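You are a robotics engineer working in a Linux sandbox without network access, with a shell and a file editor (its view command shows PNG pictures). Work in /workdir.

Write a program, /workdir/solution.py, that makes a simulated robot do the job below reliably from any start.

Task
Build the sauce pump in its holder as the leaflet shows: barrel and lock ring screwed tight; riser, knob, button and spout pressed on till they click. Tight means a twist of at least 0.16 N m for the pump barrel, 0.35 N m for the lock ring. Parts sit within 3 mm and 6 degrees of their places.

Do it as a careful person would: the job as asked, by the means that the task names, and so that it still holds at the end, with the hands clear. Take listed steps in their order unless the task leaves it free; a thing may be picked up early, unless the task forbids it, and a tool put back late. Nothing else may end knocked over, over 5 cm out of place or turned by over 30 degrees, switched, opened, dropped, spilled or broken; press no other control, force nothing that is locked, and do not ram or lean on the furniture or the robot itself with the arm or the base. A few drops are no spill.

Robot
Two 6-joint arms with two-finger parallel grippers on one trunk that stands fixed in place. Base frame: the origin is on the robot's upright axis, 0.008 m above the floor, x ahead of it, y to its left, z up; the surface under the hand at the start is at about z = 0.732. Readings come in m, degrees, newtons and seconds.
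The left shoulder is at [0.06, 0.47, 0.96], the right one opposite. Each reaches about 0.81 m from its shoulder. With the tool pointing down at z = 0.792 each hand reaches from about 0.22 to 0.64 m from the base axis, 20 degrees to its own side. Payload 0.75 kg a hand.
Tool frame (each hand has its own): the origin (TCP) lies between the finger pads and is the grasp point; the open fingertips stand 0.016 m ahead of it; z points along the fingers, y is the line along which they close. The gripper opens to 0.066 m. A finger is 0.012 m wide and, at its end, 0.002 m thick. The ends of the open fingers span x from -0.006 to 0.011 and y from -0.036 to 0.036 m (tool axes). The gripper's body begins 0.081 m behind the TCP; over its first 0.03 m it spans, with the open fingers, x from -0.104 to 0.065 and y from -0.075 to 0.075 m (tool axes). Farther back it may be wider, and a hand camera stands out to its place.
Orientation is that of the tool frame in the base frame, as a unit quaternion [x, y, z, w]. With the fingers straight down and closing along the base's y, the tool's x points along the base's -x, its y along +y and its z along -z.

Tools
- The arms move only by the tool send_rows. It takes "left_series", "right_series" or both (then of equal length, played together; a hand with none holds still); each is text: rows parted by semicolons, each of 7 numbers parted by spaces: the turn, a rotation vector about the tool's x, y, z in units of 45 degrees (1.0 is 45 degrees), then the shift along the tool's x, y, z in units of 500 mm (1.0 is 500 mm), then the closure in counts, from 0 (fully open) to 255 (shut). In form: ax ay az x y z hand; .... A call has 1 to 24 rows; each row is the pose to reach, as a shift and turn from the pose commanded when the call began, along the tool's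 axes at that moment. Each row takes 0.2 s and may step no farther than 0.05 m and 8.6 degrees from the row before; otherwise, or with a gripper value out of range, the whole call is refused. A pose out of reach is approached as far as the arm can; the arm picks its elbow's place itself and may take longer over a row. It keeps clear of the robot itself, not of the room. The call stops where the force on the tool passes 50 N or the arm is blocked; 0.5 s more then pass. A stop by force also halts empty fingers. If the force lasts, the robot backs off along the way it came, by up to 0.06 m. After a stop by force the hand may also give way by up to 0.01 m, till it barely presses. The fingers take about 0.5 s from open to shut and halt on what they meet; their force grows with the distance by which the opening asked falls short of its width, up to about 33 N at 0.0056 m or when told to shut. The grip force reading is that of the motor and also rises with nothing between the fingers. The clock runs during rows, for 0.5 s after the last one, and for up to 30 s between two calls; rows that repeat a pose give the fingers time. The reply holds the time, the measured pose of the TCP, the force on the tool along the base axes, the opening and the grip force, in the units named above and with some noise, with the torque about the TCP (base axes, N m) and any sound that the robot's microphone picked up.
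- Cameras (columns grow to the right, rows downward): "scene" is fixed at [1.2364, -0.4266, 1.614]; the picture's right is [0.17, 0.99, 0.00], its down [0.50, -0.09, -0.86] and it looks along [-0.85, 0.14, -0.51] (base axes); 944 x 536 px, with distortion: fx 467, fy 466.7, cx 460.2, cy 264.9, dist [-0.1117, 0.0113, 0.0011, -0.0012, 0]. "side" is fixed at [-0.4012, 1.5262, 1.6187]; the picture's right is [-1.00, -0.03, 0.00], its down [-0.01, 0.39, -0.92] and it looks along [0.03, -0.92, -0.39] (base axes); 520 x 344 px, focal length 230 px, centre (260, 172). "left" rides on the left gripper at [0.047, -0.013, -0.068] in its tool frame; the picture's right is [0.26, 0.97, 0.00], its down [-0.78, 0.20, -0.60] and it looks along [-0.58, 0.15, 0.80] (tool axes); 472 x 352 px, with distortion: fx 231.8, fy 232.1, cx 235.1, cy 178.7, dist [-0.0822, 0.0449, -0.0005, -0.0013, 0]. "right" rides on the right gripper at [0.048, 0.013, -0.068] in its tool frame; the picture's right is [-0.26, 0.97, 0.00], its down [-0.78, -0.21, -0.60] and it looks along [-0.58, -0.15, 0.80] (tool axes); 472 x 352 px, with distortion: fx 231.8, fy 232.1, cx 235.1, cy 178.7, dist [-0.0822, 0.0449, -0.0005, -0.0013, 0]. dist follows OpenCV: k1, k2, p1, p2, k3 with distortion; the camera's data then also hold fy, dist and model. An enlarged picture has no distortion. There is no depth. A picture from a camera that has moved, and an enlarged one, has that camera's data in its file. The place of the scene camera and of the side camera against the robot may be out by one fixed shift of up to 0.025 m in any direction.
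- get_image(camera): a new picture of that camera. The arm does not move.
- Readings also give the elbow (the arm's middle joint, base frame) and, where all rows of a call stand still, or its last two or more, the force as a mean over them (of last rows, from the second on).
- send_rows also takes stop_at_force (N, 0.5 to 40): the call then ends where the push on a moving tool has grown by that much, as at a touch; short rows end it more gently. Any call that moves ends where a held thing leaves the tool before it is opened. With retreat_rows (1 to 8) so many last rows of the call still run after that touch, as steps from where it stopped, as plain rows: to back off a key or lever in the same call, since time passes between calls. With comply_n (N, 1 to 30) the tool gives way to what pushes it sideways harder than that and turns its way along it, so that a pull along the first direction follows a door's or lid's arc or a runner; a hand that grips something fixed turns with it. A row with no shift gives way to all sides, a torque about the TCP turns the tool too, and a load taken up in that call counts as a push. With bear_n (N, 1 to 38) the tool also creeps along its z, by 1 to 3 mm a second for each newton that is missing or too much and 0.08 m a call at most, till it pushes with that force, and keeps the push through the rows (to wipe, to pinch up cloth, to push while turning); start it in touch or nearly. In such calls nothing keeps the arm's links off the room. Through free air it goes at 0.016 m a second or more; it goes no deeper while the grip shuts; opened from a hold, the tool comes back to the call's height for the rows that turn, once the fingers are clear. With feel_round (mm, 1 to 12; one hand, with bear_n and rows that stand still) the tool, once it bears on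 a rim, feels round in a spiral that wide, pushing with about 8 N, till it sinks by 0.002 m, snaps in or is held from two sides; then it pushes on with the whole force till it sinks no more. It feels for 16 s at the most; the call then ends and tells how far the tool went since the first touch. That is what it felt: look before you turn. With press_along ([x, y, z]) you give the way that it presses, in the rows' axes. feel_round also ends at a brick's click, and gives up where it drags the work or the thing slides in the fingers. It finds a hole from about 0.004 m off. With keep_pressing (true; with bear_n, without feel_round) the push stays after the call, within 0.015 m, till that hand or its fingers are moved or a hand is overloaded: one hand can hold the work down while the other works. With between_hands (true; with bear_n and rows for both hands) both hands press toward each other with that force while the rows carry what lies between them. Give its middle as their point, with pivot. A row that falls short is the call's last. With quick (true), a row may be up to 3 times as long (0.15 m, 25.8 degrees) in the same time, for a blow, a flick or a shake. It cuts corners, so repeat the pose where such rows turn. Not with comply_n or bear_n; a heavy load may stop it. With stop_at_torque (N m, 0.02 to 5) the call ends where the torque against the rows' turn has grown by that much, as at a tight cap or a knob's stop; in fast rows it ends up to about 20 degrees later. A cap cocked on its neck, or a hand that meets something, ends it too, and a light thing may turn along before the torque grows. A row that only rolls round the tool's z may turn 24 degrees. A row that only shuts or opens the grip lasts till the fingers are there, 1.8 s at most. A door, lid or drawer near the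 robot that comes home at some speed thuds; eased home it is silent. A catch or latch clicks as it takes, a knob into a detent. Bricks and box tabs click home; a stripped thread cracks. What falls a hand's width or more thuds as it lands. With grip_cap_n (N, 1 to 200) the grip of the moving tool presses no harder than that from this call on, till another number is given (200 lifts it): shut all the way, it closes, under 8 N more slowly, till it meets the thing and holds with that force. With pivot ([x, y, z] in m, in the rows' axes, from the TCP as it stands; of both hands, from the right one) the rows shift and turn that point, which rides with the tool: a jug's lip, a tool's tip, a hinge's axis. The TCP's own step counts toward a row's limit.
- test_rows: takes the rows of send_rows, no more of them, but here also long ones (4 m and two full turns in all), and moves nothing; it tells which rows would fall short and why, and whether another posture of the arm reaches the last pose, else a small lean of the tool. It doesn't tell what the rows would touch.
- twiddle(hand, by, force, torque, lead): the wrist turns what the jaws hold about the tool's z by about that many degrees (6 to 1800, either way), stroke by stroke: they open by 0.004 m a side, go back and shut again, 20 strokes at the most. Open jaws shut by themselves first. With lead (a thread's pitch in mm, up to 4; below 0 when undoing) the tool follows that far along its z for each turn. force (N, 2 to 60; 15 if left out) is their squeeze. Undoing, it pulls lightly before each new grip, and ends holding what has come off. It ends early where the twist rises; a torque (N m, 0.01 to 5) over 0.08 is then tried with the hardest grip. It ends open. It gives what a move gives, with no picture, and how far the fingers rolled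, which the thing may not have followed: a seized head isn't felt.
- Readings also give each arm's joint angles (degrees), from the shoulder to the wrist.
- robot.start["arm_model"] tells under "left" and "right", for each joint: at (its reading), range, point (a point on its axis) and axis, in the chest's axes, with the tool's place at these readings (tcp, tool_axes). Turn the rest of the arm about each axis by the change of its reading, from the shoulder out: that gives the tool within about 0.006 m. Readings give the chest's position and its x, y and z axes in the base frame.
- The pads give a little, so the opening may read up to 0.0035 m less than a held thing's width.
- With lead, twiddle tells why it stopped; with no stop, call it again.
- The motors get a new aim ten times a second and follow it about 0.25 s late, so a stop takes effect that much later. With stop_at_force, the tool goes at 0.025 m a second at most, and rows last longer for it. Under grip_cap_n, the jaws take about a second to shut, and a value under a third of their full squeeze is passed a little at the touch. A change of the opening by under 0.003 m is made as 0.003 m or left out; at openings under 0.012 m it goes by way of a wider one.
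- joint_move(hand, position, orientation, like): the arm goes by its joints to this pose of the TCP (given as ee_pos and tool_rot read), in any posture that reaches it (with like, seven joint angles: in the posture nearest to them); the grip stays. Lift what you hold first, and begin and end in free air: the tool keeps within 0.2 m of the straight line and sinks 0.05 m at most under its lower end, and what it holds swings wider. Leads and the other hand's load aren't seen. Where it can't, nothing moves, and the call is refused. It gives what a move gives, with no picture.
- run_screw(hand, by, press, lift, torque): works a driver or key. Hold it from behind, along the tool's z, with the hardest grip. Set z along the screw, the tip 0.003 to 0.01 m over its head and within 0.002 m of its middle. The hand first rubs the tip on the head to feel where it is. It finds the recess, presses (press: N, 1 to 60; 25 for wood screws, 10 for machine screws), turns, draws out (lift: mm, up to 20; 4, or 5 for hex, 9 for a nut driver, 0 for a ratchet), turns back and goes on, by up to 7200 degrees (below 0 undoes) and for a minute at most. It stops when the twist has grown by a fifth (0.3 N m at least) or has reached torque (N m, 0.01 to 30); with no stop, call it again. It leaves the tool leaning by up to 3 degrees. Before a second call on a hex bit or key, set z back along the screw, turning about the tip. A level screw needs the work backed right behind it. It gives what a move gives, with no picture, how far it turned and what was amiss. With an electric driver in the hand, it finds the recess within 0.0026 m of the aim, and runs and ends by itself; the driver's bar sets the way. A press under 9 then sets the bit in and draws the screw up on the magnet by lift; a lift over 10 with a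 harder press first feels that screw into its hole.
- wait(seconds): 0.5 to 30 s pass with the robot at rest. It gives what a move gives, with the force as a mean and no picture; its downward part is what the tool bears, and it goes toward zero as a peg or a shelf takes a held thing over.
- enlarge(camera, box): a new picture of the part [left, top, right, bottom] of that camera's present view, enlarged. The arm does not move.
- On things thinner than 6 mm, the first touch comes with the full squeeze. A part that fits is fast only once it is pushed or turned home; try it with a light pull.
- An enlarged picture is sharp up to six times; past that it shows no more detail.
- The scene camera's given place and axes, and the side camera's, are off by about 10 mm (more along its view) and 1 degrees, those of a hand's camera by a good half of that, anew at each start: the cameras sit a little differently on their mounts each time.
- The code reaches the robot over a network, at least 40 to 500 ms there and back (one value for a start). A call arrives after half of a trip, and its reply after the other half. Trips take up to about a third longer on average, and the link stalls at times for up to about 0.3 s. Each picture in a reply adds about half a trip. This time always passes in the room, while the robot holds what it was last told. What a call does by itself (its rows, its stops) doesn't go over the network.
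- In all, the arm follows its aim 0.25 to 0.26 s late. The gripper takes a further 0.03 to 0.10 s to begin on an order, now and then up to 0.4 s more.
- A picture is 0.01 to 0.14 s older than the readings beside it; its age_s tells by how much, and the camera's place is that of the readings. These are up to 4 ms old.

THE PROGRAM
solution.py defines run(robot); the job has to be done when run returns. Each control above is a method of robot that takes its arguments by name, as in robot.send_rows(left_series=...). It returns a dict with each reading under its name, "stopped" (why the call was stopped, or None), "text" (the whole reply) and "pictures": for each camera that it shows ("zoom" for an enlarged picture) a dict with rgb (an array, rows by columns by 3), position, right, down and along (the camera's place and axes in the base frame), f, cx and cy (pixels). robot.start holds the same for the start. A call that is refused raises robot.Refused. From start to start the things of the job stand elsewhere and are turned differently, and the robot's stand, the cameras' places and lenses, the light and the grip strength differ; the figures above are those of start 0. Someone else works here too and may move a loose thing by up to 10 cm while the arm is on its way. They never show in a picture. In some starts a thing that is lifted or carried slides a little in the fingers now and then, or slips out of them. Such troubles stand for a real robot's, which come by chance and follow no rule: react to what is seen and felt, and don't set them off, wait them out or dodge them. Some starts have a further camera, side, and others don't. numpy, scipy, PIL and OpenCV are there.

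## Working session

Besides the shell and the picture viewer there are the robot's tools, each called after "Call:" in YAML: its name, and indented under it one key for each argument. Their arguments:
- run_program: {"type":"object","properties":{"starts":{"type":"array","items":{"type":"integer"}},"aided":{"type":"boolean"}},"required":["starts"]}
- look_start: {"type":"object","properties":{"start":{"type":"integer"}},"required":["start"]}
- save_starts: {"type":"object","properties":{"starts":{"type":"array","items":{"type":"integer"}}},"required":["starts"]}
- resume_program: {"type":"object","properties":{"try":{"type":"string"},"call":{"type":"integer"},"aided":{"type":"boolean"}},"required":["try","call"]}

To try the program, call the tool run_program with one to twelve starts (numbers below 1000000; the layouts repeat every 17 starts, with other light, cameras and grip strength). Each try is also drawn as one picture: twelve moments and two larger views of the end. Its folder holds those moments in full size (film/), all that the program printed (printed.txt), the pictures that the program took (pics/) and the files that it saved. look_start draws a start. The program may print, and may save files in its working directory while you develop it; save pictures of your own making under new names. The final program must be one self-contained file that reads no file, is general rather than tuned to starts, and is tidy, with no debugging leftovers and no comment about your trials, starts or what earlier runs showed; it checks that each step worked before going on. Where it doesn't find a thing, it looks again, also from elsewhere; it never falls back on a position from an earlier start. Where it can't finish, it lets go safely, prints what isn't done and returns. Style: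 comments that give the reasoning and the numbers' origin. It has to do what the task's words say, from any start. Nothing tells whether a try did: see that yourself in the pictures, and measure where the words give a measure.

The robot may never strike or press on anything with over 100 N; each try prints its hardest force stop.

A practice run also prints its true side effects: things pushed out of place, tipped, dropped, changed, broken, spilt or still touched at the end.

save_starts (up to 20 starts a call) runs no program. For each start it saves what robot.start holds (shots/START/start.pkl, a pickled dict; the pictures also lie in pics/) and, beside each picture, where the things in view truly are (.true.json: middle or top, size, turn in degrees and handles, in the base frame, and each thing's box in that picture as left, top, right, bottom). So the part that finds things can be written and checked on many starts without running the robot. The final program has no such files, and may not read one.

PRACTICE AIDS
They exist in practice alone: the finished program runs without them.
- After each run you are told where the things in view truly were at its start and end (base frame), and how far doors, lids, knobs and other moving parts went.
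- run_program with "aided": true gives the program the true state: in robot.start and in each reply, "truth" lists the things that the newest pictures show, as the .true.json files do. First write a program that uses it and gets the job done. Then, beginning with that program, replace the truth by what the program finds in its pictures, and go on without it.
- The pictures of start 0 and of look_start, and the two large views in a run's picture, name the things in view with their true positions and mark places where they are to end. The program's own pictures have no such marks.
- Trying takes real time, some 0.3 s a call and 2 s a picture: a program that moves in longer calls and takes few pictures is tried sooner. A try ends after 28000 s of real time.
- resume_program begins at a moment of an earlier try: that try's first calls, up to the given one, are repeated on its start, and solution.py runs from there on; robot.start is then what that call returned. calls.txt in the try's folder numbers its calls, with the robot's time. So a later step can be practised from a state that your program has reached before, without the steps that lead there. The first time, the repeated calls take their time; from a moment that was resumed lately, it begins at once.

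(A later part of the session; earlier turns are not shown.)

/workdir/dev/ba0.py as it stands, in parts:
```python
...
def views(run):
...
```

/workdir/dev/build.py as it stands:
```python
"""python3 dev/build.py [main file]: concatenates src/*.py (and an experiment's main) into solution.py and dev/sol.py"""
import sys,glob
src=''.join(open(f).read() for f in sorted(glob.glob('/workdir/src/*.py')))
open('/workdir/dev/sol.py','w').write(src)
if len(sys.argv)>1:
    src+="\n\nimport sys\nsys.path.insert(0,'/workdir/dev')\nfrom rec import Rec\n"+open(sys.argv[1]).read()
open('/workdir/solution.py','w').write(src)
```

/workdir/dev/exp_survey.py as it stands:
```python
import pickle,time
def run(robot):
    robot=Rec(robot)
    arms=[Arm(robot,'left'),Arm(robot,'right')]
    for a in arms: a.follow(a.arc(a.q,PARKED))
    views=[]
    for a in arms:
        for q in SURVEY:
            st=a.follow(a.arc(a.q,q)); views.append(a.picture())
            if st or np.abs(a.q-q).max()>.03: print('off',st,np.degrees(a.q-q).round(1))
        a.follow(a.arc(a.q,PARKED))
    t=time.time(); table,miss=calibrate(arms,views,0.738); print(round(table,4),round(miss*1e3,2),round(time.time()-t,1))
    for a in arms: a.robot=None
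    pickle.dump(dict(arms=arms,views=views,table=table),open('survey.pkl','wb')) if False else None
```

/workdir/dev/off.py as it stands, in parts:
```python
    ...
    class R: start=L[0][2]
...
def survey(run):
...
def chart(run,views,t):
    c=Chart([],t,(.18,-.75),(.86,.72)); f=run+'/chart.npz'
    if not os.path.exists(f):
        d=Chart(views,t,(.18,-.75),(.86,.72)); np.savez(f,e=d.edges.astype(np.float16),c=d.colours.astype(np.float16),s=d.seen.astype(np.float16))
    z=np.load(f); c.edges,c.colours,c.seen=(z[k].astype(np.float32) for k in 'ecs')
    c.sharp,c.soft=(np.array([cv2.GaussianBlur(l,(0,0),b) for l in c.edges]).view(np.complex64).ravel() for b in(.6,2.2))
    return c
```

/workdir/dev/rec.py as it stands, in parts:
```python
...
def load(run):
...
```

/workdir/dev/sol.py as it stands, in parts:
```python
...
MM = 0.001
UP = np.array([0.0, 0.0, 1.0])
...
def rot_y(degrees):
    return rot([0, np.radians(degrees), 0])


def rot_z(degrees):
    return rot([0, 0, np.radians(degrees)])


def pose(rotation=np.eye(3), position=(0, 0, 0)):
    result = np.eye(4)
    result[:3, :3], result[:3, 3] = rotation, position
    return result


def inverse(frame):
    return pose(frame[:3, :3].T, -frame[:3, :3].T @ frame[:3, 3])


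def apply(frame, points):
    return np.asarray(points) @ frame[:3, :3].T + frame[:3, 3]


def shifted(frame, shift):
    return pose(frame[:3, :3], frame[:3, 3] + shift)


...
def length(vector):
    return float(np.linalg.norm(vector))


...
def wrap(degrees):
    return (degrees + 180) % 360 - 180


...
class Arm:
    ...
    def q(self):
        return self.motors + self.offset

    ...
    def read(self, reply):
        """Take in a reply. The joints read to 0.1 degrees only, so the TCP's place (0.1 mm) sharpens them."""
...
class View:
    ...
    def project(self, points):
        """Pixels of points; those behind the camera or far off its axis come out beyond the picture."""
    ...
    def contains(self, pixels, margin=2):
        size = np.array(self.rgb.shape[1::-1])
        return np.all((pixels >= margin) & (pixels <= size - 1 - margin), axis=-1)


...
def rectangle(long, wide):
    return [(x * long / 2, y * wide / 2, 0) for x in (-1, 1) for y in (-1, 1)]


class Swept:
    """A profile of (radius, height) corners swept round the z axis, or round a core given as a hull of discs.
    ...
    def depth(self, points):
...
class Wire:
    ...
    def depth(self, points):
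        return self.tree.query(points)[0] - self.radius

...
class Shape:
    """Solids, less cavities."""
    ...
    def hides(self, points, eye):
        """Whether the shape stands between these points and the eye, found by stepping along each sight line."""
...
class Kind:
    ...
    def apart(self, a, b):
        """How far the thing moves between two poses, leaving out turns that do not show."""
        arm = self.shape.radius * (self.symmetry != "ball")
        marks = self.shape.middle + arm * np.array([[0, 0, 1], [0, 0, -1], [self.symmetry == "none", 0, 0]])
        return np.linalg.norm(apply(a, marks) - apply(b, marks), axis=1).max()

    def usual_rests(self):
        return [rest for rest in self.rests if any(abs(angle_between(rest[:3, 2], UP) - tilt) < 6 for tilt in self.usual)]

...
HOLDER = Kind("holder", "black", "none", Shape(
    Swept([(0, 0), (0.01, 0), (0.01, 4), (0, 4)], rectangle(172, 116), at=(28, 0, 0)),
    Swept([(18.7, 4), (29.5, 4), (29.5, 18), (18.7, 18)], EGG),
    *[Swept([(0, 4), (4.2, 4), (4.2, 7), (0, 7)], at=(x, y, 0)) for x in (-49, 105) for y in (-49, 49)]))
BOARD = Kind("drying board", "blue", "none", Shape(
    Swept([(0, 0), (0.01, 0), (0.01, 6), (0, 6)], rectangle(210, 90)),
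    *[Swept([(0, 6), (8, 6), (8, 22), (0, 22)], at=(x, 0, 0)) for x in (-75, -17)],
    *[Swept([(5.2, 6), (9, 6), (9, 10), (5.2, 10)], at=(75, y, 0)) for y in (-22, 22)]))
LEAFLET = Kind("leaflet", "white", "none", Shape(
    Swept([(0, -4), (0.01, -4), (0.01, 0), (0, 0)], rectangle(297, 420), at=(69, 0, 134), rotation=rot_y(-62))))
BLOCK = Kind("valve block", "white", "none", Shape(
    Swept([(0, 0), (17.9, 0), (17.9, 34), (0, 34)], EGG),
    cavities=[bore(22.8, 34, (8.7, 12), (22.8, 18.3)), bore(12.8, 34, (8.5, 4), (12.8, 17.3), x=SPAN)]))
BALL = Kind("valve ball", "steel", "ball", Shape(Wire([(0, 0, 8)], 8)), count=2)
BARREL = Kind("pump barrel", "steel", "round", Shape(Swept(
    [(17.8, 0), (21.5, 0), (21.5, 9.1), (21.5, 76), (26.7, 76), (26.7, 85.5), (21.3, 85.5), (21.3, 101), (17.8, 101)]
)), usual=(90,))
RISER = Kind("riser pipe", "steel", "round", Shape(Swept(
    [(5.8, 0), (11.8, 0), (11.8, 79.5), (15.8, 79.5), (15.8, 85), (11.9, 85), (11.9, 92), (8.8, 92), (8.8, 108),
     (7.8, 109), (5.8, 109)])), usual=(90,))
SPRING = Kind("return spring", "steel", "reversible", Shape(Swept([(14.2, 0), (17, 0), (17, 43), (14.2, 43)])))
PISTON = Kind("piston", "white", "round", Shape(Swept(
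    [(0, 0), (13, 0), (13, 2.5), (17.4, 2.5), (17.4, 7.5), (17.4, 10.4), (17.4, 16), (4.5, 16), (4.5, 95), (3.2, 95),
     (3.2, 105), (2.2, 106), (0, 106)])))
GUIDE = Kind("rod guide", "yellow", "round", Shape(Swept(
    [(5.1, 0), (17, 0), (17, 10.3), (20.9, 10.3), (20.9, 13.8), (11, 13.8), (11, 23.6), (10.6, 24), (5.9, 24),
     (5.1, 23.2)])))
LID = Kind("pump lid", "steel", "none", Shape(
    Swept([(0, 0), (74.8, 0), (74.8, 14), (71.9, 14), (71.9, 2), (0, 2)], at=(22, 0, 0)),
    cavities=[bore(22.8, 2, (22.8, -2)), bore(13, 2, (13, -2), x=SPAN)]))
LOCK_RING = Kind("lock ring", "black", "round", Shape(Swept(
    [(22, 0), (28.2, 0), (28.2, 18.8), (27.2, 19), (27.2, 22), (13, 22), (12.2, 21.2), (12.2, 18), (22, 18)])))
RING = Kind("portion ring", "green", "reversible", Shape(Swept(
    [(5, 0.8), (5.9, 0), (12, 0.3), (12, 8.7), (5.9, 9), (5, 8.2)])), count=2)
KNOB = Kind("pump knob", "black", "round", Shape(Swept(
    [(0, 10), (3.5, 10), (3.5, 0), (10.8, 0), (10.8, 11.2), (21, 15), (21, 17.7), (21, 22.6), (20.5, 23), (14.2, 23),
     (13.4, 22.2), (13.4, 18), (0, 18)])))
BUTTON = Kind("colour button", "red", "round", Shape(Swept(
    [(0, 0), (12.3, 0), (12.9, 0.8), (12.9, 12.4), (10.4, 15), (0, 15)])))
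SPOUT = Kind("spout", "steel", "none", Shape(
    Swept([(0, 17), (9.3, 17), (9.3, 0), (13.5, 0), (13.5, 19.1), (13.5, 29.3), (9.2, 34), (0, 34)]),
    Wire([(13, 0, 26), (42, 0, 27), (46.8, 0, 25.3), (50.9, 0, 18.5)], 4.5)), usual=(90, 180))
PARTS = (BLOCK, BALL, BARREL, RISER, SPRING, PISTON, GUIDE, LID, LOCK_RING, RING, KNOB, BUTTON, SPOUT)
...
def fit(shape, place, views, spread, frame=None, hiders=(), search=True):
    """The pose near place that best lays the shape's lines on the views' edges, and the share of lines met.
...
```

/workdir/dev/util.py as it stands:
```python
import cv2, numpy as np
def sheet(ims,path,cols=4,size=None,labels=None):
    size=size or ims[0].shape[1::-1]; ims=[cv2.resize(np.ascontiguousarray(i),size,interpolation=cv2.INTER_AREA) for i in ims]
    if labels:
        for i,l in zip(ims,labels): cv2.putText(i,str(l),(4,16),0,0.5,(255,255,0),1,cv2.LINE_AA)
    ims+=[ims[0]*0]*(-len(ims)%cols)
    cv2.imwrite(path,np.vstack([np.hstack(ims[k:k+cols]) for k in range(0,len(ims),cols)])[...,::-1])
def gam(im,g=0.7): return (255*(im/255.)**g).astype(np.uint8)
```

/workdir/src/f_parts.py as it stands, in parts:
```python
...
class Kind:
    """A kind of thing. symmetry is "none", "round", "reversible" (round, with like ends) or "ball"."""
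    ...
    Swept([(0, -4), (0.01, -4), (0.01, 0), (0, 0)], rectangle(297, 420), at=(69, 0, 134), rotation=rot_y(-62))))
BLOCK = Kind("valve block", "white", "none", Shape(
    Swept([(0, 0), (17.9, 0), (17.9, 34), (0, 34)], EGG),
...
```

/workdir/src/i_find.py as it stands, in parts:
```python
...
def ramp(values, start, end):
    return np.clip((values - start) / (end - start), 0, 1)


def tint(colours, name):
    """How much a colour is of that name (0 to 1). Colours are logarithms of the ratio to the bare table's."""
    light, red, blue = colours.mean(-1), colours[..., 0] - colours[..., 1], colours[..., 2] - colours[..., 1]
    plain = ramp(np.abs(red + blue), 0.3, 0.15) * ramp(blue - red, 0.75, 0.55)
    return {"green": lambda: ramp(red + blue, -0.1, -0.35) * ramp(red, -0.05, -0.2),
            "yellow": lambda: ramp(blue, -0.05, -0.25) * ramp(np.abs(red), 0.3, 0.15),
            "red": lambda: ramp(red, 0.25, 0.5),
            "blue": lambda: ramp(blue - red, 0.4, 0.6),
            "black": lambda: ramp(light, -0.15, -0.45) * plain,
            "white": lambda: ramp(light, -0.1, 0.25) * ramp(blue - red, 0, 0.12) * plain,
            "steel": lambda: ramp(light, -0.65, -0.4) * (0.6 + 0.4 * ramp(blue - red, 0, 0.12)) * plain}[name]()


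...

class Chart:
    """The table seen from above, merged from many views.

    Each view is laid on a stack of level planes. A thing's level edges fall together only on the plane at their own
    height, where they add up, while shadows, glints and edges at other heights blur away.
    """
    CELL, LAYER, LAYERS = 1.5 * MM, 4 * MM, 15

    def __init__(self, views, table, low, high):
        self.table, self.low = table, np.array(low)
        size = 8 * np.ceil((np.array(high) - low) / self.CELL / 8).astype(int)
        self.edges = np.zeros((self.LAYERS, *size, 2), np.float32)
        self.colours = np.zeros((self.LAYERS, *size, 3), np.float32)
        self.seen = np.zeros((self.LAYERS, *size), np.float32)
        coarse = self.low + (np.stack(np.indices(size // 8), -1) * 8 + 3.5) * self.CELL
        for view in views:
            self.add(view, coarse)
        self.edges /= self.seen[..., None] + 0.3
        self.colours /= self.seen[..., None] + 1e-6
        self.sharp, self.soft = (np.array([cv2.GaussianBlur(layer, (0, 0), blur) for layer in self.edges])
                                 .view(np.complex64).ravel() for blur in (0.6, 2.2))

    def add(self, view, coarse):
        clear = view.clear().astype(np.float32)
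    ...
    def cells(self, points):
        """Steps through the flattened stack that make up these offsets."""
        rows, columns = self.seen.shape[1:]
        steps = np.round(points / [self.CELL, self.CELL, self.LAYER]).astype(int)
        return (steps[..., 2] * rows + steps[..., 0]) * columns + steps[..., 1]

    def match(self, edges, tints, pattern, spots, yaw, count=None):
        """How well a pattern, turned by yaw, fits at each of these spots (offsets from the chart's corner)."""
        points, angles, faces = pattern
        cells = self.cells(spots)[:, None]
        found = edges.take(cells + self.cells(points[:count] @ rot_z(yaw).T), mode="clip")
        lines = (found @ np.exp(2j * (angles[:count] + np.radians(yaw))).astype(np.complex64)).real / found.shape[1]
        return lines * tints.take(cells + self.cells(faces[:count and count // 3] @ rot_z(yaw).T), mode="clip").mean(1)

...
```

```bash
cd /workdir && python3 - <<'EOF'
s=open('src/i_find.py').read()
a=s.index('def tint('); b=s.index('class Chart:')
s=s[:a]+'''def tint(colours, name, neutral):
    """How much a colour is of that name (0 to 1).

    Colours are logarithms of the ratio to the bare table's, so that grey things show the cast given as neutral.
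    """
    light, cast = colours.mean(-1), colours[..., ::2] - colours[..., 1:2]
    red, blue = np.moveaxis(cast - neutral, -1, 0)
    plain = ramp(np.hypot(red, blue) - length(neutral), 0.3, 0.1)
    grey = ramp((cast @ neutral + 0.001) / (neutral @ neutral + 0.002), 0.1, 0.6)
    return {"green": lambda: ramp(red + blue, -0.2, -0.45) * ramp(red, -0.02, -0.15),
            "yellow": lambda: ramp(cast[..., 1], 0, -0.15) * ramp(blue, -0.2, -0.35) * ramp(np.abs(red - 0.1), 0.35, 0.2),
            "red": lambda: ramp(red, 0.35, 0.55),
            "blue": lambda: ramp(blue - red, 0.2, 0.4),
            "black": lambda: ramp(light, -0.15, -0.45) * plain,
            "white": lambda: ramp(light, -0.1, 0.2) * grey * plain,
            "steel": lambda: (0.25 + 0.75 * grey) * plain}[name]()


def seen_from_above(shape, rest, ceiling):
    """What shows from above: points and directions of the level lines, points of the faces and points just beside."""
    back, chance = inverse(rest), np.random.default_rng(0)
    eye = apply(back, UP)
    points, tangents = shape.lines(eye, shape.radius / 40)
    shown = ~shape.hides(points, eye)
    points, tangents = apply(rest, points[shown]), tangents[shown] @ rest[:3, :3].T
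    keep = chance.permutation(np.nonzero((points[:, 2] < ceiling) & (np.abs(tangents[:, 2]) < 0.9))[0])[:150]
    corners = apply(rest, shape.points)
    columns = np.repeat(chance.uniform(corners.min(0) - 14 * MM, corners.max(0) + 14 * MM, (1500, 1, 3)), 58, axis=1)
    columns[..., 2] = np.linspace(ceiling, 1 * MM, 58)
    depths = shape.depth(apply(back, columns))
    faces = columns[np.arange(len(columns)), (depths < 0).argmax(1)][depths.min(1) < 0]
    # The holder is known by its black wall, not by its plate.
    faces = faces[faces[:, 2] > 10 * MM] if shape is HOLDER.shape else faces
    beside = columns[np.arange(len(columns)), depths.argmin(1)][np.abs(depths.min(1) - 10 * MM) < 4 * MM]
    return points[keep], np.arctan2(tangents[keep, 1], tangents[keep, 0]), faces[:48], beside[:48]


'''+s[b:]
a=s.index('    def match(')
s=s[:a]+'''    def cast_of(self, kind, place):
        """The cast that a white or steel thing shows."""
        rest = shifted(place, -np.r_[place[:2, 3], self.table])
        faces = seen_from_above(kind.shape, rest, self.CEILING)[2] + np.r_[place[:2, 3] - self.low, 0]
        colour = np.median(self.colours.reshape(-1, 3).take(self.cells(faces), axis=0, mode="clip"), axis=0)
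        return colour[::2] - colour[1]

    def match(self, edges, tints, pattern, spots, yaw, share=1):
        """How well a pattern, turned by yaw, fits at each of these spots (offsets from the chart's corner)."""
        points, angles, faces, beside = (column[:int(share * len(column)) + 1] for column in pattern)
        lines, inner, outer = (field.take(self.cells(spots)[:, None] + self.cells(marks @ rot_z(yaw).T), mode="clip")
                               for field, marks in ((edges, points), (tints, faces), (tints, beside)))
        lines = (lines @ np.exp(2j * (angles + np.radians(yaw))).astype(np.complex64)).real / len(angles)
        return (lines + 0.1) * (inner.mean(1) - 0.6 * outer.mean(1)).clip(0)

    def guesses(self, kind, rests, allowed, neutral, most=12):
        """The best poses for a kind, with their scores. allowed(points) tells where its middle may be."""
        tints = tint(self.colours, kind.colour, neutral).ravel()
        grid = np.argwhere(self.seen[2, ::4, ::4] > 0.1) * 4 * self.CELL
        grid = np.c_[grid, np.zeros(len(grid))]
        corner = np.r_[self.low, self.table]
        grid = grid[allowed(corner + grid)]
        near = (np.argwhere(np.ones((7, 7, 3))) - [3, 3, 0]) * [self.CELL, self.CELL, self.LAYER]
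        found = []
        for rest in rests if len(grid) else ():
            pattern = seen_from_above(kind.shape, rest, self.CEILING)
            turns = kind.symmetry == "none" or abs(rest[2, 2]) < 0.99
            step = min(12, np.degrees(9 * MM / kind.shape.radius))
            yaws = np.arange(0, 360, step) if turns else [0]
            scores = np.array([self.match(self.soft, tints, pattern, grid, yaw, 0.33) for yaw in yaws])
            for _ in range(4 * most):
                i, j = np.unravel_index(scores.argmax(), scores.shape)
                if scores[i, j] <= 0:
                    break
                scores[np.ix_(np.abs(wrap(np.array(yaws) - yaws[i])) < 2.5 * step,
                              np.abs(grid - grid[j]).max(1) < 0.4 * kind.shape.radius + 4 * MM)] = 0
                fine = yaws[i] + step * np.array([-0.5, -0.25, 0, 0.25, 0.5] if turns else [0])
                close = np.array([self.match(self.sharp, tints, pattern, grid[j] + near, yaw) for yaw in fine])
                # Most things lie on the table itself rather than on the board or on the holder's plate.
                close *= 1 - 15 * near[:, 2]
                a, b = np.unravel_index(close.argmax(), close.shape)
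                found.append((close[a, b], pose(rot_z(fine[a]), corner + grid[j] + near[b]) @ rest))
        best = []
        for score, place in sorted(found, key=lambda entry: -entry[0]):
            if all(kind.apart(place, other) > 0.3 * kind.shape.radius + 4 * MM for _, other in best):
                best.append((score, place))
        return best[:most]
'''
s=s.replace("    CELL, LAYER, LAYERS = 1.5 * MM, 4 * MM, 15\n","    CELL, LAYER, LAYERS = 1.5 * MM, 4 * MM, 15\n    CEILING = (LAYERS - 1) * LAYER\n")
open('src/i_find.py','w').write(s)
EOF
python3 dev/build.py dev/exp_survey.py
cat > tmp/d3.py <<'EOF'
import sys; sys.path.insert(0,'/workdir/dev')
from off import *
for s in map(int,sys.argv[1:]):
    run=glob.glob(f'/workdir/runs/01[13]_start{s}')[0]; arms,views,t,truth=survey(run); c=chart(run,views,t); t0=time.time(); known=[]; out=f'{s}:'; neutral=np.zeros(2); keep={}
    def allowed(p):
        ok=np.ones(len(p),bool)
        for k,P in known:
            if k is LEAFLET: q=apply(inverse(P),p); ok&=~((q[:,0]>0)&(np.abs(q[:,1])<.22))
            elif k not in(HOLDER,BOARD,RING): ok&=np.min([k.shape.depth(apply(inverse(P),p+UP*z)) for z in(.001,.01,.02)],0)>.004
        return ok
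    for k in(LID,HOLDER,BOARD,LEAFLET,BLOCK,GUIDE,BUTTON,RING,LOCK_RING,KNOB,PISTON,BARREL,RISER,SPOUT,SPRING,BALL):
        g=c.guesses(k,k.usual_rests(),allowed,neutral); T=[np.array(x['centre']) for x in truth if k.name in x['name']]
        err=[min([length((apply(P,k.shape.middle)-x)[:2]) for x in T]or[0]) for _,P in g]; lim=.05 if k is LEAFLET else .018
        right=[i for i,e in enumerate(err) if e<lim] if T else [0]; wrong=[i for i in range(len(g)) if i not in right]
        out+=f" {k.name.split()[-1][:3]} {'/'.join(f'{g[i][0]*100:.0f}' for i in right[:k.count])}|{g[wrong[0]][0]*100 if wrong else 0:.0f}"+(f'!{right[:k.count]}' if right[:k.count]!=list(range(k.count)) else '')
        known+=[(k,g[i][1]) for i in right[:k.count]]; keep[k.name]=(g,right)
        if k is LID: neutral=c.cast_of(LID,g[0][1])
    pickle.dump(keep,open(run+'/guess.pkl','wb'))
    print(out,neutral.round(2),f'{time.time()-t0:.0f}s',flush=True)
EOF
export OMP_NUM_THREADS=1; (python3 tmp/d3.py 17 18 19 20 21 22 23 24 25 > tmp/o1 & python3 tmp/d3.py 26 27 28 29 30 31 32 33 > tmp/o2; wait; cat tmp/o1 tmp/o2)
```

```text
17: lid |11![] hol 12|12 boa 55|26 lea |14![] blo |7![] gui 25|2 but 61|10 rin 59/57|0 rin 15|21![1] kno 16|11 pis |8![] bar |18![] pip |17![] spo |22![] spr |12![] bal |24![] [ 0.02 -0.05] 10s
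18: lid 18|0 hol 47|31 boa 56|21 lea 42|21 blo 57|28 gui 64|7 but 57|0 rin 63/55|6 rin 49|27 kno 61|23 pis 69|25 bar 15|22![10] pip 16|21![10] spo |26![] spr 33|14 bal |19![] [-0.07  0.09] 10s
19: lid |11![] hol 57|32 boa 60|23 lea 54|32 blo 61|21 gui 64|14 but 68|1 rin 62/55|2 rin 43|23 kno 43|19 pis 68|26 bar |23![] pip 18|21![8] spo 32|31 spr 41|17 bal 24/19|24![1, 4] [-0.04  0.11] 11s
20: lid |11![] hol 37|31 boa 56|21 lea 42|23 blo 33|13 gui 15|6 but 64|5 rin 61/60|1 rin 41|24 kno 43|19 pis 58|16 bar 16|18![10] pip 15|19![9] spo 28|25 spr 22|17 bal 30/22|24![0, 2] [-0.02  0.03] 11s
21: lid 10|11![2] hol 48|29 boa 53|21 lea 29|21 blo 52|18 gui 64|4 but 63|2 rin 56/56|3 rin 51|28 kno 49|26 pis 68|32 bar 16|18![7] pip |20![] spo 29|26 spr 23|15 bal 28/27|19 [-0.07 -0.02] 10s
22: lid |12![] hol 18|13 boa 52|26 lea |29![] blo |10![] gui 58|5 but 51|1 rin 61/60|2 rin 25|24 kno 24|15 pis |14![] bar |20![] pip |14![] spo |24![] spr |14![] bal |30![] [-0. -0.] 11s
23: lid |10![] hol 38|19 boa 54|21 lea |34![] blo |16![] gui 64|4 but 56|5 rin 60/57|7 rin 36|32 kno 28|16 pis |28![] bar |17![] pip |16![] spo |24![] spr |12![] bal |29![] [0.02 0.01] 10s
24: lid |12![] hol 31|17 boa 61|23 lea |12![] blo |10![] gui 63|4 but 69|5 rin 68/63|34 rin 21|25![1] kno 14|14 pis |42![] bar |16![] pip |17![] spo |26![] spr |13![] bal |22![] [ 0.04 -0.02] 10s
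25: lid |13![] hol 17|15 boa 61|26 lea |11![] blo |7![] gui 31|7 but 67|9 rin 60/25|4 rin 9|18![8] kno |16![] pis |7![] bar |21![] pip |19![] spo |27![] spr |12![] bal |38![] [ 0.02 -0.05] 10s
26: lid 20|0 hol 50|33 boa 54|21 lea 38|20 blo 56|20 gui 63|7 but 62|1 rin 62/61|1 rin 54|29 kno 48|22 pis 47|26 bar 16|18![3] pip |20![] spo 26|28![4] spr 26|17 bal 20|21![2] [-0.1   0.03] 10s
27: lid |12![] hol 15|14 boa 61|22 lea |25![] blo |12![] gui 62|9 but 64|4 rin 65/57|1 rin 19|25![1] kno 30|19 pis |13![] bar |17![] pip |14![] spo |23![] spr |12![] bal |31![] [ 0.03 -0.06] 10s
28: lid 13|0 hol 53|32 boa 55|20 lea 48|25 blo 57|19 gui 62|1 but 68|1 rin 56/52|9 rin 53|32 kno 53|19 pis 66|24 bar 18|17 pip 16|17![1] spo 29|25 spr 25|18 bal |23![] [-0.13 -0.01] 11s
29: lid |10![] hol 40|25 boa 60|23 lea |13![] blo |12![] gui 45|2 but 66|10 rin 66/59|4 rin 52|24 kno 30|22 pis |52![] bar |20![] pip |16![] spo |25![] spr |12![] bal |27![] [ 0.04 -0.02] 11s
30: lid |11![] hol 47|29 boa 57|21 lea |12![] blo |7![] gui 69|9 but 67|8 rin 63/59|6 rin 29|26 kno 41|15 pis |33![] bar |17![] pip |14![] spo |22![] spr |11![] bal |29![] [ 0.03 -0.03] 10s
31: lid 21|0 hol 45|24 boa 51|19 lea 49|29 blo 59|25 gui 65|10 but 61|5 rin 61/60|4 rin 39|26 kno 47|19 pis 74|27 bar 16|23![10] pip 19|21![5] spo |27![] spr 26|15 bal 25/20|25![1, 4] [-0.1   0.01] 11s
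32: lid |13![] hol 42|29 boa 57|20 lea |27![] blo |11![] gui 69|2 but 65|1 rin 65/62|14 rin 35|25 kno 51|16 pis |31![] bar |15![] pip |15![] spo |22![] spr |12![] bal |30![] [ 0.04 -0.  ] 11s
33: lid |11![] hol 39|26 boa 56|22 lea |6![] blo |8![] gui 64|9 but 64|0 rin 64/61|16 rin 13|22![4] kno 39|16 pis |37![] bar |17![] pip |15![] spo |26![] spr |13![] bal |33![] [ 0.03 -0.02] 10s
```

```bash
cd /workdir && python3 - <<'EOF'
import json,glob
for s in (0,3,8,14):
    for f in glob.glob(f'shots/{s}/**/*.true.json',recursive=True):
        d=json.load(open(f)); L=d if isinstance(d,list) else d.get('things',d)
        print(s,[(x['name'],x['centre'],x['size'],x['yaw']) for x in L if not any(k in x['name'] for k in('valve','spring','piston','rod','pump b','pump k','pump lid','portion','riser','lock','colour','spout','rose'))]) if 'scene' in f else None
EOF
python3 - <<'EOF'
s=open('/workdir/src/i_find.py').read()
s=s.replace('''def seen_from_above(shape, rest, ceiling):
    """What shows from above: points and directions of the level lines, points of the faces and points just beside."""
    back, chance = inverse(rest), np.random.default_rng(0)
    eye = apply(back, UP)
    points, tangents = shape.lines(eye, shape.radius / 40)
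    shown = ~shape.hides(points, eye)
''','''def seen_from_above(kind, rest, ceiling):
    """What shows from above: points and directions of the level lines, points of the faces and points just beside."""
    shape, back, chance = kind.shape, inverse(rest), np.random.default_rng(0)
    eyes = apply(back, [rot_z(way) @ rot_y(slant) @ UP for way, slant in ((0, 0), (40, 50), (130, 65), (220, 80), (310, 35))])
    # Glints on a steel tube run like its outlines as seen from the side.
    shiny = kind.colour == "steel" and abs(rest[2, 2]) < 0.5
    points, tangents = (np.vstack(column) for column in
                        zip(*[shape.lines(eye, shape.radius / 40) for eye in eyes[:5 if shiny else 1]]))
    shown = ~shape.hides(points, eyes[0])
''')
s=s.replace("seen_from_above(kind.shape, rest,","seen_from_above(kind, rest,")
s=s.replace('''    light, cast = colours.mean(-1), colours[..., ::2] - colours[..., 1:2]
''','''    light, cast = colours.mean(-1), colours[..., ::2] - colours[..., 1:2]
    if neutral is None:
        return np.ones_like(light)
''')
open('/workdir/src/i_find.py','w').write(s)
EOF
```

```text
0 []
3 [('drying board', [0.573, -0.064, 0.751], [0.21, 0.09, 0.022], -83.0)]
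8 [('drying board', [0.594, -0.309, 0.744], [0.21, 0.09, 0.022], -88.0)]
14 [('drying board', [0.566, -0.152, 0.753], [0.21, 0.09, 0.022], -91.0)]
```

```bash
cd /workdir && python3 - <<'EOF'
import sys; sys.path.insert(0,'/workdir/dev')
from off import *
names={}
for s in range(17,34):
    run=glob.glob(f'/workdir/runs/01[13]_start{s}')[0]; arms,views,t,truth=survey(run)
    for x in truth:
        if not any(k.name in x['name'] for k in PARTS) and 'rose' not in x['name']: names.setdefault(x['name'],[]).append((s,x['centre'],x['size'],x['yaw'],round(t,3)))
for n,v in names.items(): print(n,len(v),v[:2], 'y range',min(c[1][1] for c in v),max(c[1][1] for c in v))
EOF
```

```text
pump leaflet 17 [(17, [0.798, 0.024, 0.864], [0.42, 0.193, 0.265], -87.0, np.float64(0.732)), (18, [0.745, 0.071, 0.879], [0.42, 0.193, 0.265], -88.0, np.float64(0.746))] y range -0.109 0.317
drying board 17 [(17, [0.553, -0.225, 0.743], [0.21, 0.09, 0.022], -86.0, np.float64(0.732)), (18, [0.551, -0.291, 0.757], [0.21, 0.09, 0.022], -92.0, np.float64(0.746))] y range -0.472 -0.064
ham dish 13 [(17, [0.475, -0.616, 0.739], [0.1, 0.23, 0.014], -88.0, np.float64(0.732)), (19, [0.422, -0.538, 0.749], [0.1, 0.23, 0.014], -90.0, np.float64(0.744))] y range -0.821 -0.453
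artichoke quarter 9 [(19, [0.357, -0.666, 0.752], [0.043, 0.028, 0.012], -99.0, np.float64(0.744)), (20, [0.469, -0.588, 0.75], [0.043, 0.028, 0.012], -92.0, np.float64(0.738))] y range -0.821 -0.57
```

```bash
cd /workdir && python3 - <<'EOF'
s=open('src/f_parts.py').read()
s=s.replace('''BLOCK = Kind(''','''DISH = Kind("dish", "white", "none", Shape(
    Swept([(0, 0), (4, 0), (8, 14), (5, 14), (2, 3), (0, 3)], rectangle(214, 84))), count=2)
BLOCK = Kind(''',1)
open('src/f_parts.py','w').write(s)
s=open('tmp/d3.py').read()
s=s.replace("neutral=np.zeros(2)","neutral=None").replace("LEAFLET,BLOCK","LEAFLET,DISH,BLOCK")
s=s.replace("            elif k not in","            elif k is DISH: q=apply(inverse(P),p); ok&=~((np.abs(q[:,0])<.12)&(np.abs(q[:,1])<.055))\n            elif k not in")
s=s.replace("        out+=","        if k is DISH: right=[i for i in range(len(g)) if g[i][0]>.3 and all(length(g[i][1][:2,3]-g[j][1][:2,3])>.09 for j in range(i))]; wrong=[i for i in range(len(g)) if all(length(g[i][1][:2,3]-g[j][1][:2,3])>.09 for j in right)]\n        out+=")
s=s.replace("known+=[","known+=[").replace("out+=f","if k in (LID,DISH,GUIDE,BARREL,RISER,SPOUT,SPRING,BALL) or right[:k.count]!=list(range(k.count)): out+=f")
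open('tmp/d3.py','w').write(s)
EOF
python3 dev/build.py dev/exp_survey.py
export OMP_NUM_THREADS=1; (python3 tmp/d3.py 17 18 19 20 21 22 23 24 25 > tmp/o1 & python3 tmp/d3.py 26 27 28 29 30 31 32 33 > tmp/o2; wait; cat tmp/o1 tmp/o2)
```

```text
17: lid 28|0 dis 61|21![0] gui 48|12 bar 20|22![2] pip |17![] spo |28![] spr 33|12 bal 25/20|24![0, 7] [-0.07  0.21] 12s
18: lid 27|0 dis 55|12![0] gui 64|7 bar |18![] pip |18![] spo |31![] spr 33|14 bal |24![] [-0.07  0.09] 11s
19: lid 28|14 dis 60/59|30 gui 62|14 bar 15|18![10] pip |16![] spo |30![] spr 41|14 bal 20/16|24![3, 10] [-0.05  0.17] 11s
20: lid 24|14 dis 47|28![0] gui 25|12 bar |25![] pip |18![] spo |29![] spr 27|19 bal 26/21|21![0, 2] [-0.01  0.17] 11s
21: lid 27|0 dis 53|16![0] gui 64|6 bar |20![] pip |20![] spo 22|28![11] spr 23|15 bal 17/16|19![2, 4] [-0.15  0.03] 11s
22: lid 26|0 dis 54/35|0![0, 2] gui 59|11 bar 18|21![3] pip |17![] spo 29|27 spr 31|16 bal 29/17|25![0, 10] [-0.15  0.17] 11s
23: lid 26|0 dis 53|12![0] gui 64|4 bar |19![] pip |20![] spo |30![] spr 20|17 bal 16|22![9] [-0.16  0.06] 11s
24: lid 27|0 dis 60|28![0] gui 69|29 bar 21|25![3] pip |21![] spo |29![] spr 26|17 bal 16|22![7] [-0.23  0.08] 12s
25: lid 28|0 dis 65/43|0![0, 2] gui 39|11 bar |19![] pip |23![] spo 27|33![10] spr 33|18 bal 23|24![3] [-0.11  0.24] 11s
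26: lid 25|13 dis |25![] gui 63|7 bar 17|21![5] pip |19![] spo |28![] spr 26|17 bal 20|21![2] [-0.1   0.03] 12s
27: lid 26|13 dis |8![] gui 41|16 bar 16|19![11] pip |22![] spo |26![] spr 38|15 bal 33/25|25 [-0.14  0.19] 11s
28: lid 25|0 dis |7![] gui 62|1 bar 21|18 pip |15![] spo 27|31![1] spr 25|18 bal |27![] [-0.13 -0.01] 12s
29: lid 27|13 dis 59|27![0] gui 55|7 bar 19|23![2] pip |17![] spo |29![] spr 21|18 bal |25![] [-0.16  0.03] 11s
30: lid 27|0 dis 61|0![0] gui 69|9 bar |19![] pip |20![] spo 24|27![4] spr 25|17 bal 17/16|21![5, 10] [-0.13  0.09] 10s
31: lid 26|0 dis 54/46|26![0, 2] gui 65|4 bar |21![] pip |21![] spo |32![] spr 26|15 bal 25/20|25![1, 4] [-0.1   0.01] 10s
32: lid 27|0 dis 56|11![0] gui 69|5 bar 20|24![1] pip |16![] spo |29![] spr 39|17 bal 18/18|22![5, 6] [-0.18  0.  ] 11s
33: lid 28|0 dis 62|27![0] gui 66|11 rin 12|24![4] bar |24![] pip |21![] spo 25|30![10] spr 32|12 bal 16|21![9] [-0.12  0.11] 11s
```

```bash
cd /workdir && cat > tmp/d4.py <<'EOF'
import sys; sys.path.insert(0,'/workdir/dev')
from off import *
ims=[]
for s in map(int,sys.argv[1:]):
    run=glob.glob(f'/workdir/runs/01[13]_start{s}')[0]; arms,views,t,truth=survey(run); c=chart(run,views,t); G=pickle.load(open(run+'/guess.pkl','rb'))
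    n=c.cast_of(LID,G[LID.name][0][0][1])
    im=np.dstack([(tint(c.colours[4],'steel',n)*255).astype(np.uint8)]*3).copy()
    for k,col in((BARREL,(0,0,255)),(RISER,(0,200,0)),(SPOUT,(255,0,0)),(BALL,(255,0,255))):
        for sc,P in G[k.name][0][:8]:
            p=(apply(P,k.shape.points)[:,:2]-c.low)/c.CELL; cv2.polylines(im,[cv2.convexHull(p[:,::-1].astype(np.int32))],True,col,1)
    ims.append(im)
cv2.imwrite('tmp/a.png',np.vstack(ims))
EOF
python3 tmp/d4.py 18 19 31
```

```text
(no output)
```

View /workdir/tmp/a.png

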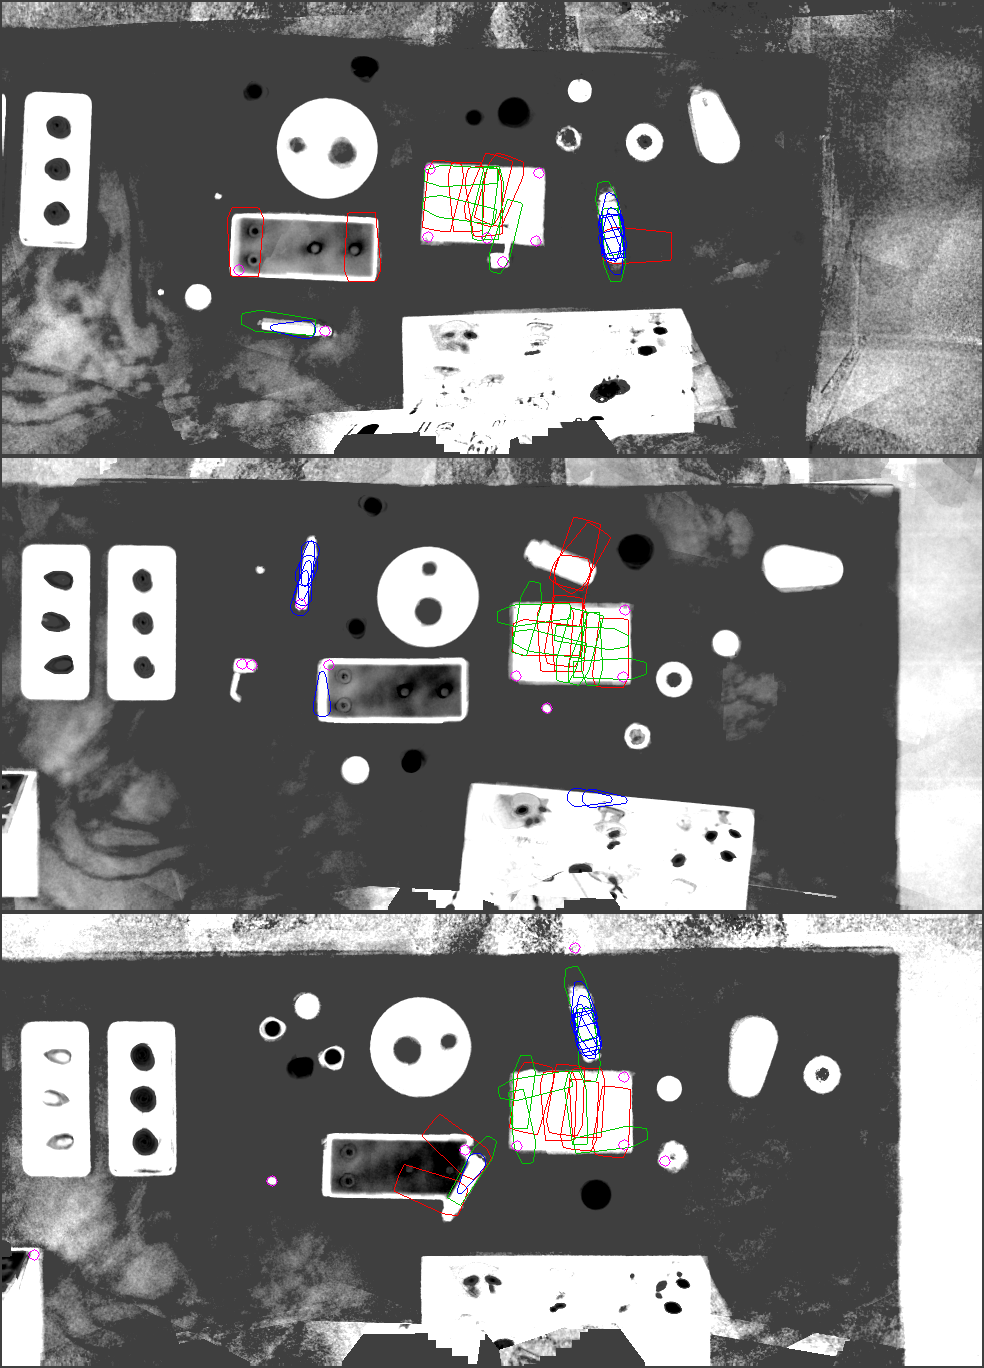

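```bash
cd /workdir && python3 - <<'EOF'
s=open('src/i_find.py').read()
s=s.replace("(np.abs(tangents[:, 2]) < 0.9))","(np.abs(tangents[:, 2]) < (0.1 if shiny else 0.9)))")
s=s.replace('''        self.sharp, self.soft = (np.array([cv2.GaussianBlur(layer, (0, 0), blur) for layer in self.edges])
                                 .view(np.complex64).ravel() for blur in (0.6, 2.2))
''','''        self.sharp, self.soft = (np.array([cv2.GaussianBlur(layer, (0, 0), blur) for layer in self.edges])
                                 .view(np.complex64)[..., 0] for blur in (0.6, 2.2))
        self.open = np.ones(size, np.float32)
''')
s=s.replace('''    def cast_of(''','''    def erase(self, kind, place):
        """Take a known thing out, so that it passes for nothing else. What may lie on it still shows."""
        corners = (apply(place, kind.shape.points)[:, :2] - self.low) / self.CELL
        mask = cv2.fillConvexPoly(np.zeros(self.open.shape, np.uint8),
                                  cv2.convexHull(corners[:, ::-1].round().astype(np.int32)), 1)
        rows, columns = np.nonzero(cv2.dilate(mask, cv2.getStructuringElement(cv2.MORPH_ELLIPSE, (7, 7))))
        carries = kind in (HOLDER, BOARD, LID, RING)
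        self.open[rows, columns] = np.minimum(self.open[rows, columns], 0.6 * carries)
        if carries:
            lines = apply(place, kind.shape.lines(apply(inverse(place), place[:3, 3] + UP), self.CELL)[0])
            # On a plane above or below it, an edge is smeared by about a third of the difference in height.
            tree = cKDTree((lines - np.r_[self.low, self.table]) * [1, 1, 0.15])
            for layer in range(self.LAYERS):
                spots = np.c_[rows * self.CELL, columns * self.CELL, np.full(len(rows), 0.15 * layer * self.LAYER)]
                near = tree.query(spots, distance_upper_bound=5 * MM)[0]
                self.sharp[layer, rows, columns] *= near > 3 * MM
                self.soft[layer, rows, columns] *= near > 4.5 * MM

    def cast_of(''')
s=s.replace("tints = tint(self.colours, kind.colour, neutral).ravel()","tints = np.minimum(tint(self.colours, kind.colour, neutral), self.open)")
s=s.replace("np.argwhere(self.seen[2, ::4, ::4] > 0.1)","np.argwhere((self.seen[2] * self.open)[::4, ::4] > 0.06)")
open('src/i_find.py','w').write(s)
s=open('dev/off.py').read()
s=s.replace(".view(np.complex64).ravel() for",".view(np.complex64)[...,0] for")
open('dev/off.py','w').write(s)
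s=open('tmp/d3.py').read()
a=s.index('    def allowed'); b=s.index('    for k in(LID')
s=s[:a]+"    allowed=lambda p:np.ones(len(p),bool)\n"+s[b:]
s=s.replace("        known+=[(k,g[i][1]) for i in right[:k.count]];","        [c.erase(k,g[i][1]) for i in right[:k.count]];").replace("k in (LID,DISH,GUIDE,BARREL,RISER,SPOUT,SPRING,BALL) or right[:k.count]!=list(range(k.count))","k in (BARREL,RISER,SPOUT,SPRING,BALL) or k is not DISH and right[:k.count]!=list(range(k.count))")
open('tmp/d3.py','w').write(s)
EOF
python3 dev/build.py dev/exp_survey.py
export OMP_NUM_THREADS=1; (python3 tmp/d3.py 17 18 19 20 21 22 23 24 25 > tmp/o1 & python3 tmp/d3.py 26 27 28 29 30 31 32 33 > tmp/o2; wait; cat tmp/o1 tmp/o2)
```

```text
17: bar 30|17 pip 44|26 spo 20|22![5] spr 33|12 bal 25/20|16 [-0.07  0.21] 11s
18: bar 23|15 pip 33|22 spo 13|15![6] spr 33|9 bal 12/12|13![3, 4] [-0.07  0.09] 10s
19: bar 26|19 pip 37|24 spo 26|18 spr 41|10 bal 20/16|18![0, 2] [-0.05  0.17] 10s
20: bar 26|19 pip 31|24 spo 25|23 spr 27|15 bal 26/21|17 [-0.01  0.17] 10s
21: bar 24|16 pip 16|22![9] spo 26|24 spr 23|15 bal 17/16|19![1, 3] [-0.15  0.03] 11s
22: bar 28|14 pip 32|20 spo 30|21 spr 31|11 bal |16![] [-0.15  0.17] 11s
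23: bar 26|19 pip 37|22 spo 26|17 spr 20|9 bal 16/15|15 [-0.16  0.06] 11s
24: bar 31|20 pip 39|25 spo 28|26 spr 26|13 bal 16/16|15 [-0.23  0.08] 10s
25: bar 31|22 pip 44|28 spo 34|19 spr 33|9 bal |12![] [-0.11  0.24] 10s
26: bar 24|18 pip |21![] spo 23|24![2] spr 26|14 bal 14/11|15![1, 11] [-0.1   0.03] 10s
27: bar 28|14 pip 25|17 spo 24|17 spr 38|12 bal 25/17|16 [-0.14  0.19] 10s
28: bar 27|18 pip 37|29 spo 27|15 spr 25|10 bal 10/10|11![7, 8] [-0.13 -0.01] 10s
29: bar 28|18 pip 41|22 spo 22|23![1] spr 21|13 bal |25![] [-0.16  0.03] 11s
30: bar 17|14 pip 34|23 spo 14|18![4] spr 25|10 bal 17/16|15 [-0.13  0.09] 10s
31: bar 27|17 pip 28|16 spo |16![] spr 26|10 bal 20/14|15![0, 4] [-0.1   0.01] 10s
32: bar 31|16 pip 37|18 spo 17|15 spr 39|11 bal 18/18|14 [-0.18  0.  ] 10s
33: rin 12|24![3] bar 22|15 pip 42|22 spo 28|24 spr 32|12 bal 16/14|18![1, 6] [-0.12  0.11] 10s
```

```bash
cd /workdir && cat > tmp/d7.py <<'EOF'
import sys; sys.path.insert(0,'/workdir/dev')
from off import *
def best_views(views,p,n=4):
    sc=[(v.eye[2]-p[2])/length(v.eye-p)**2*(v.contains(v.project(p[None]),15)[0] and not any(s.hides(apply(inverse(P),p[None]),apply(inverse(P),v.eye))[0] for s,P in v.hiders)) for v in views]
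    return [views[i] for i in np.argsort(sc)[::-1][:n] if sc[i]>0]
for s in map(int,sys.argv[1:]):
    run=glob.glob(f'/workdir/runs/01[13]_start{s}')[0]; arms,views,t,truth=survey(run); G=pickle.load(open(run+'/guess.pkl','rb')); out=f'{s}:'; t0=time.time()
    for k in(LOCK_RING,BARREL,RISER,SPOUT,SPRING,BALL):
        g,_=G[k.name]; T=[np.array(x['centre']) for x in truth if k.name in x['name']]; R=[]
        for sc,P in g:
            m=apply(P,k.shape.middle); Q,sh=fit(k.shape,P,best_views(views,m),(4,4,2,2,2,6) if k is not BALL else (3,3,3,.01,.01,.01))
            e=min([length((apply(Q,k.shape.middle)-x)[:2]) for x in T]or[0]); R.append((sh,e<.012,sc))
        R.sort(reverse=True); out+=f" {k.name.split()[-1][:3]} "+','.join(f"{sh*100:.0f}{'*' if ok else ''}" for sh,ok,sc in R[:4])
    print(out,f'{time.time()-t0:.0f}s',flush=True)
EOF
export OMP_NUM_THREADS=1; (python3 tmp/d7.py 17 18 19 20 21 22 23 24 25 > tmp/o1 & python3 tmp/d7.py 26 27 28 29 30 31 32 33 > tmp/o2; wait; cat tmp/o1 tmp/o2)
```

```text
17: rin 66*,66*,66*,64* bar 36*,26*,25,24* pip 26*,22,21,21* spo 28*,23,22,20 spr 43*,21,19,16 bal 51*,33*,22,19 8s
18: rin 66*,66*,63*,28 bar 31*,23*,21*,20 pip 28*,26,26,23 spo 25*,19,18,16 spr 36*,18,16,16 bal 36*,32*,29,26 9s
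19: rin 63*,63*,63*,62* bar 30*,29*,25,22 pip 23,21,21*,20* spo 31,29,27,26* spr 38*,13,12,12 bal 29*,26*,24,15 8s
20: rin 64*,63*,24,24 bar 34*,33*,21,20 pip 24*,22*,21,19 spo 23*,21,20*,19 spr 40*,31,24,24 bal 44*,33*,22,19 8s
21: rin 55*,55*,54*,53* bar 29*,25,22,20 pip 25,23,23*,21 spo 26*,23,18,17 spr 35*,23,20,19 bal 44*,36*,22,20 7s
22: rin 63*,62*,62*,62* bar 41*,29*,26*,16 pip 23*,18*,18,16 spo 39*,32,32,30 spr 38*,17,15,14 bal 20,18,16,14 8s
23: rin 65*,61*,23,21 bar 36*,36*,22*,18* pip 22*,19,19,18* spo 27*,21*,18,17 spr 34*,16,14,13 bal 37*,30*,20,18 8s
24: rin 63*,62*,61*,27 bar 41*,40*,25*,24 pip 31*,20*,20*,19 spo 34*,27,27*,22 spr 41*,22,20,17 bal 38*,24*,22,22 8s
25: rin 64*,64*,64*,63* bar 25*,20*,19,18 pip 25*,25*,23,21 spo 30*,25,24,23 spr 38*,19,18,15 bal 22,20,20,17 8s
26: rin 66*,65*,64*,64* bar 40*,39*,29*,26 pip 19,18,18,16 spo 28*,21,19,19 spr 39*,20,18,17 bal 36*,32*,27,22 9s
27: rin 67*,67*,67*,28 bar 36*,25*,20,19 pip 34,26*,24*,23 spo 29*,29,19,18 spr 34*,18,16,15 bal 61*,60*,21,17 7s
28: rin 66*,65*,65*,65* bar 35*,26*,24,23* pip 25*,22*,21,18 spo 27*,25,21*,19* spr 34*,20,18,18 bal 37*,33*,21,17 9s
29: rin 67*,66*,66*,23 bar 40*,28*,25*,23* pip 39*,25*,22*,22 spo 27*,22*,21,19 spr 42*,13,13,12 bal 29,28,26,19 7s
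30: rin 65*,64*,64*,63* bar 34*,31*,21,20 pip 26*,24*,23*,23 spo 31,27*,25,23 spr 35*,17,17,16 bal 52*,39,37*,30 8s
31: rin 49*,49*,49*,26 bar 23*,18,17,15 pip 28*,20,18*,17 spo 20,20,18,16 spr 32*,16,15,15 bal 34*,30*,22,20 7s
32: rin 64*,63*,63*,63* bar 34*,32*,28*,21* pip 22*,22*,21,19 spo 22*,21*,18,18 spr 49*,17,16,16 bal 32*,26*,20,18 8s
33: rin 57*,56*,55*,26 bar 30*,23*,20,18* pip 26*,21,20*,20 spo 28*,25*,24,23 spr 44*,19,17,16 bal 33*,29*,24,23 8s
```

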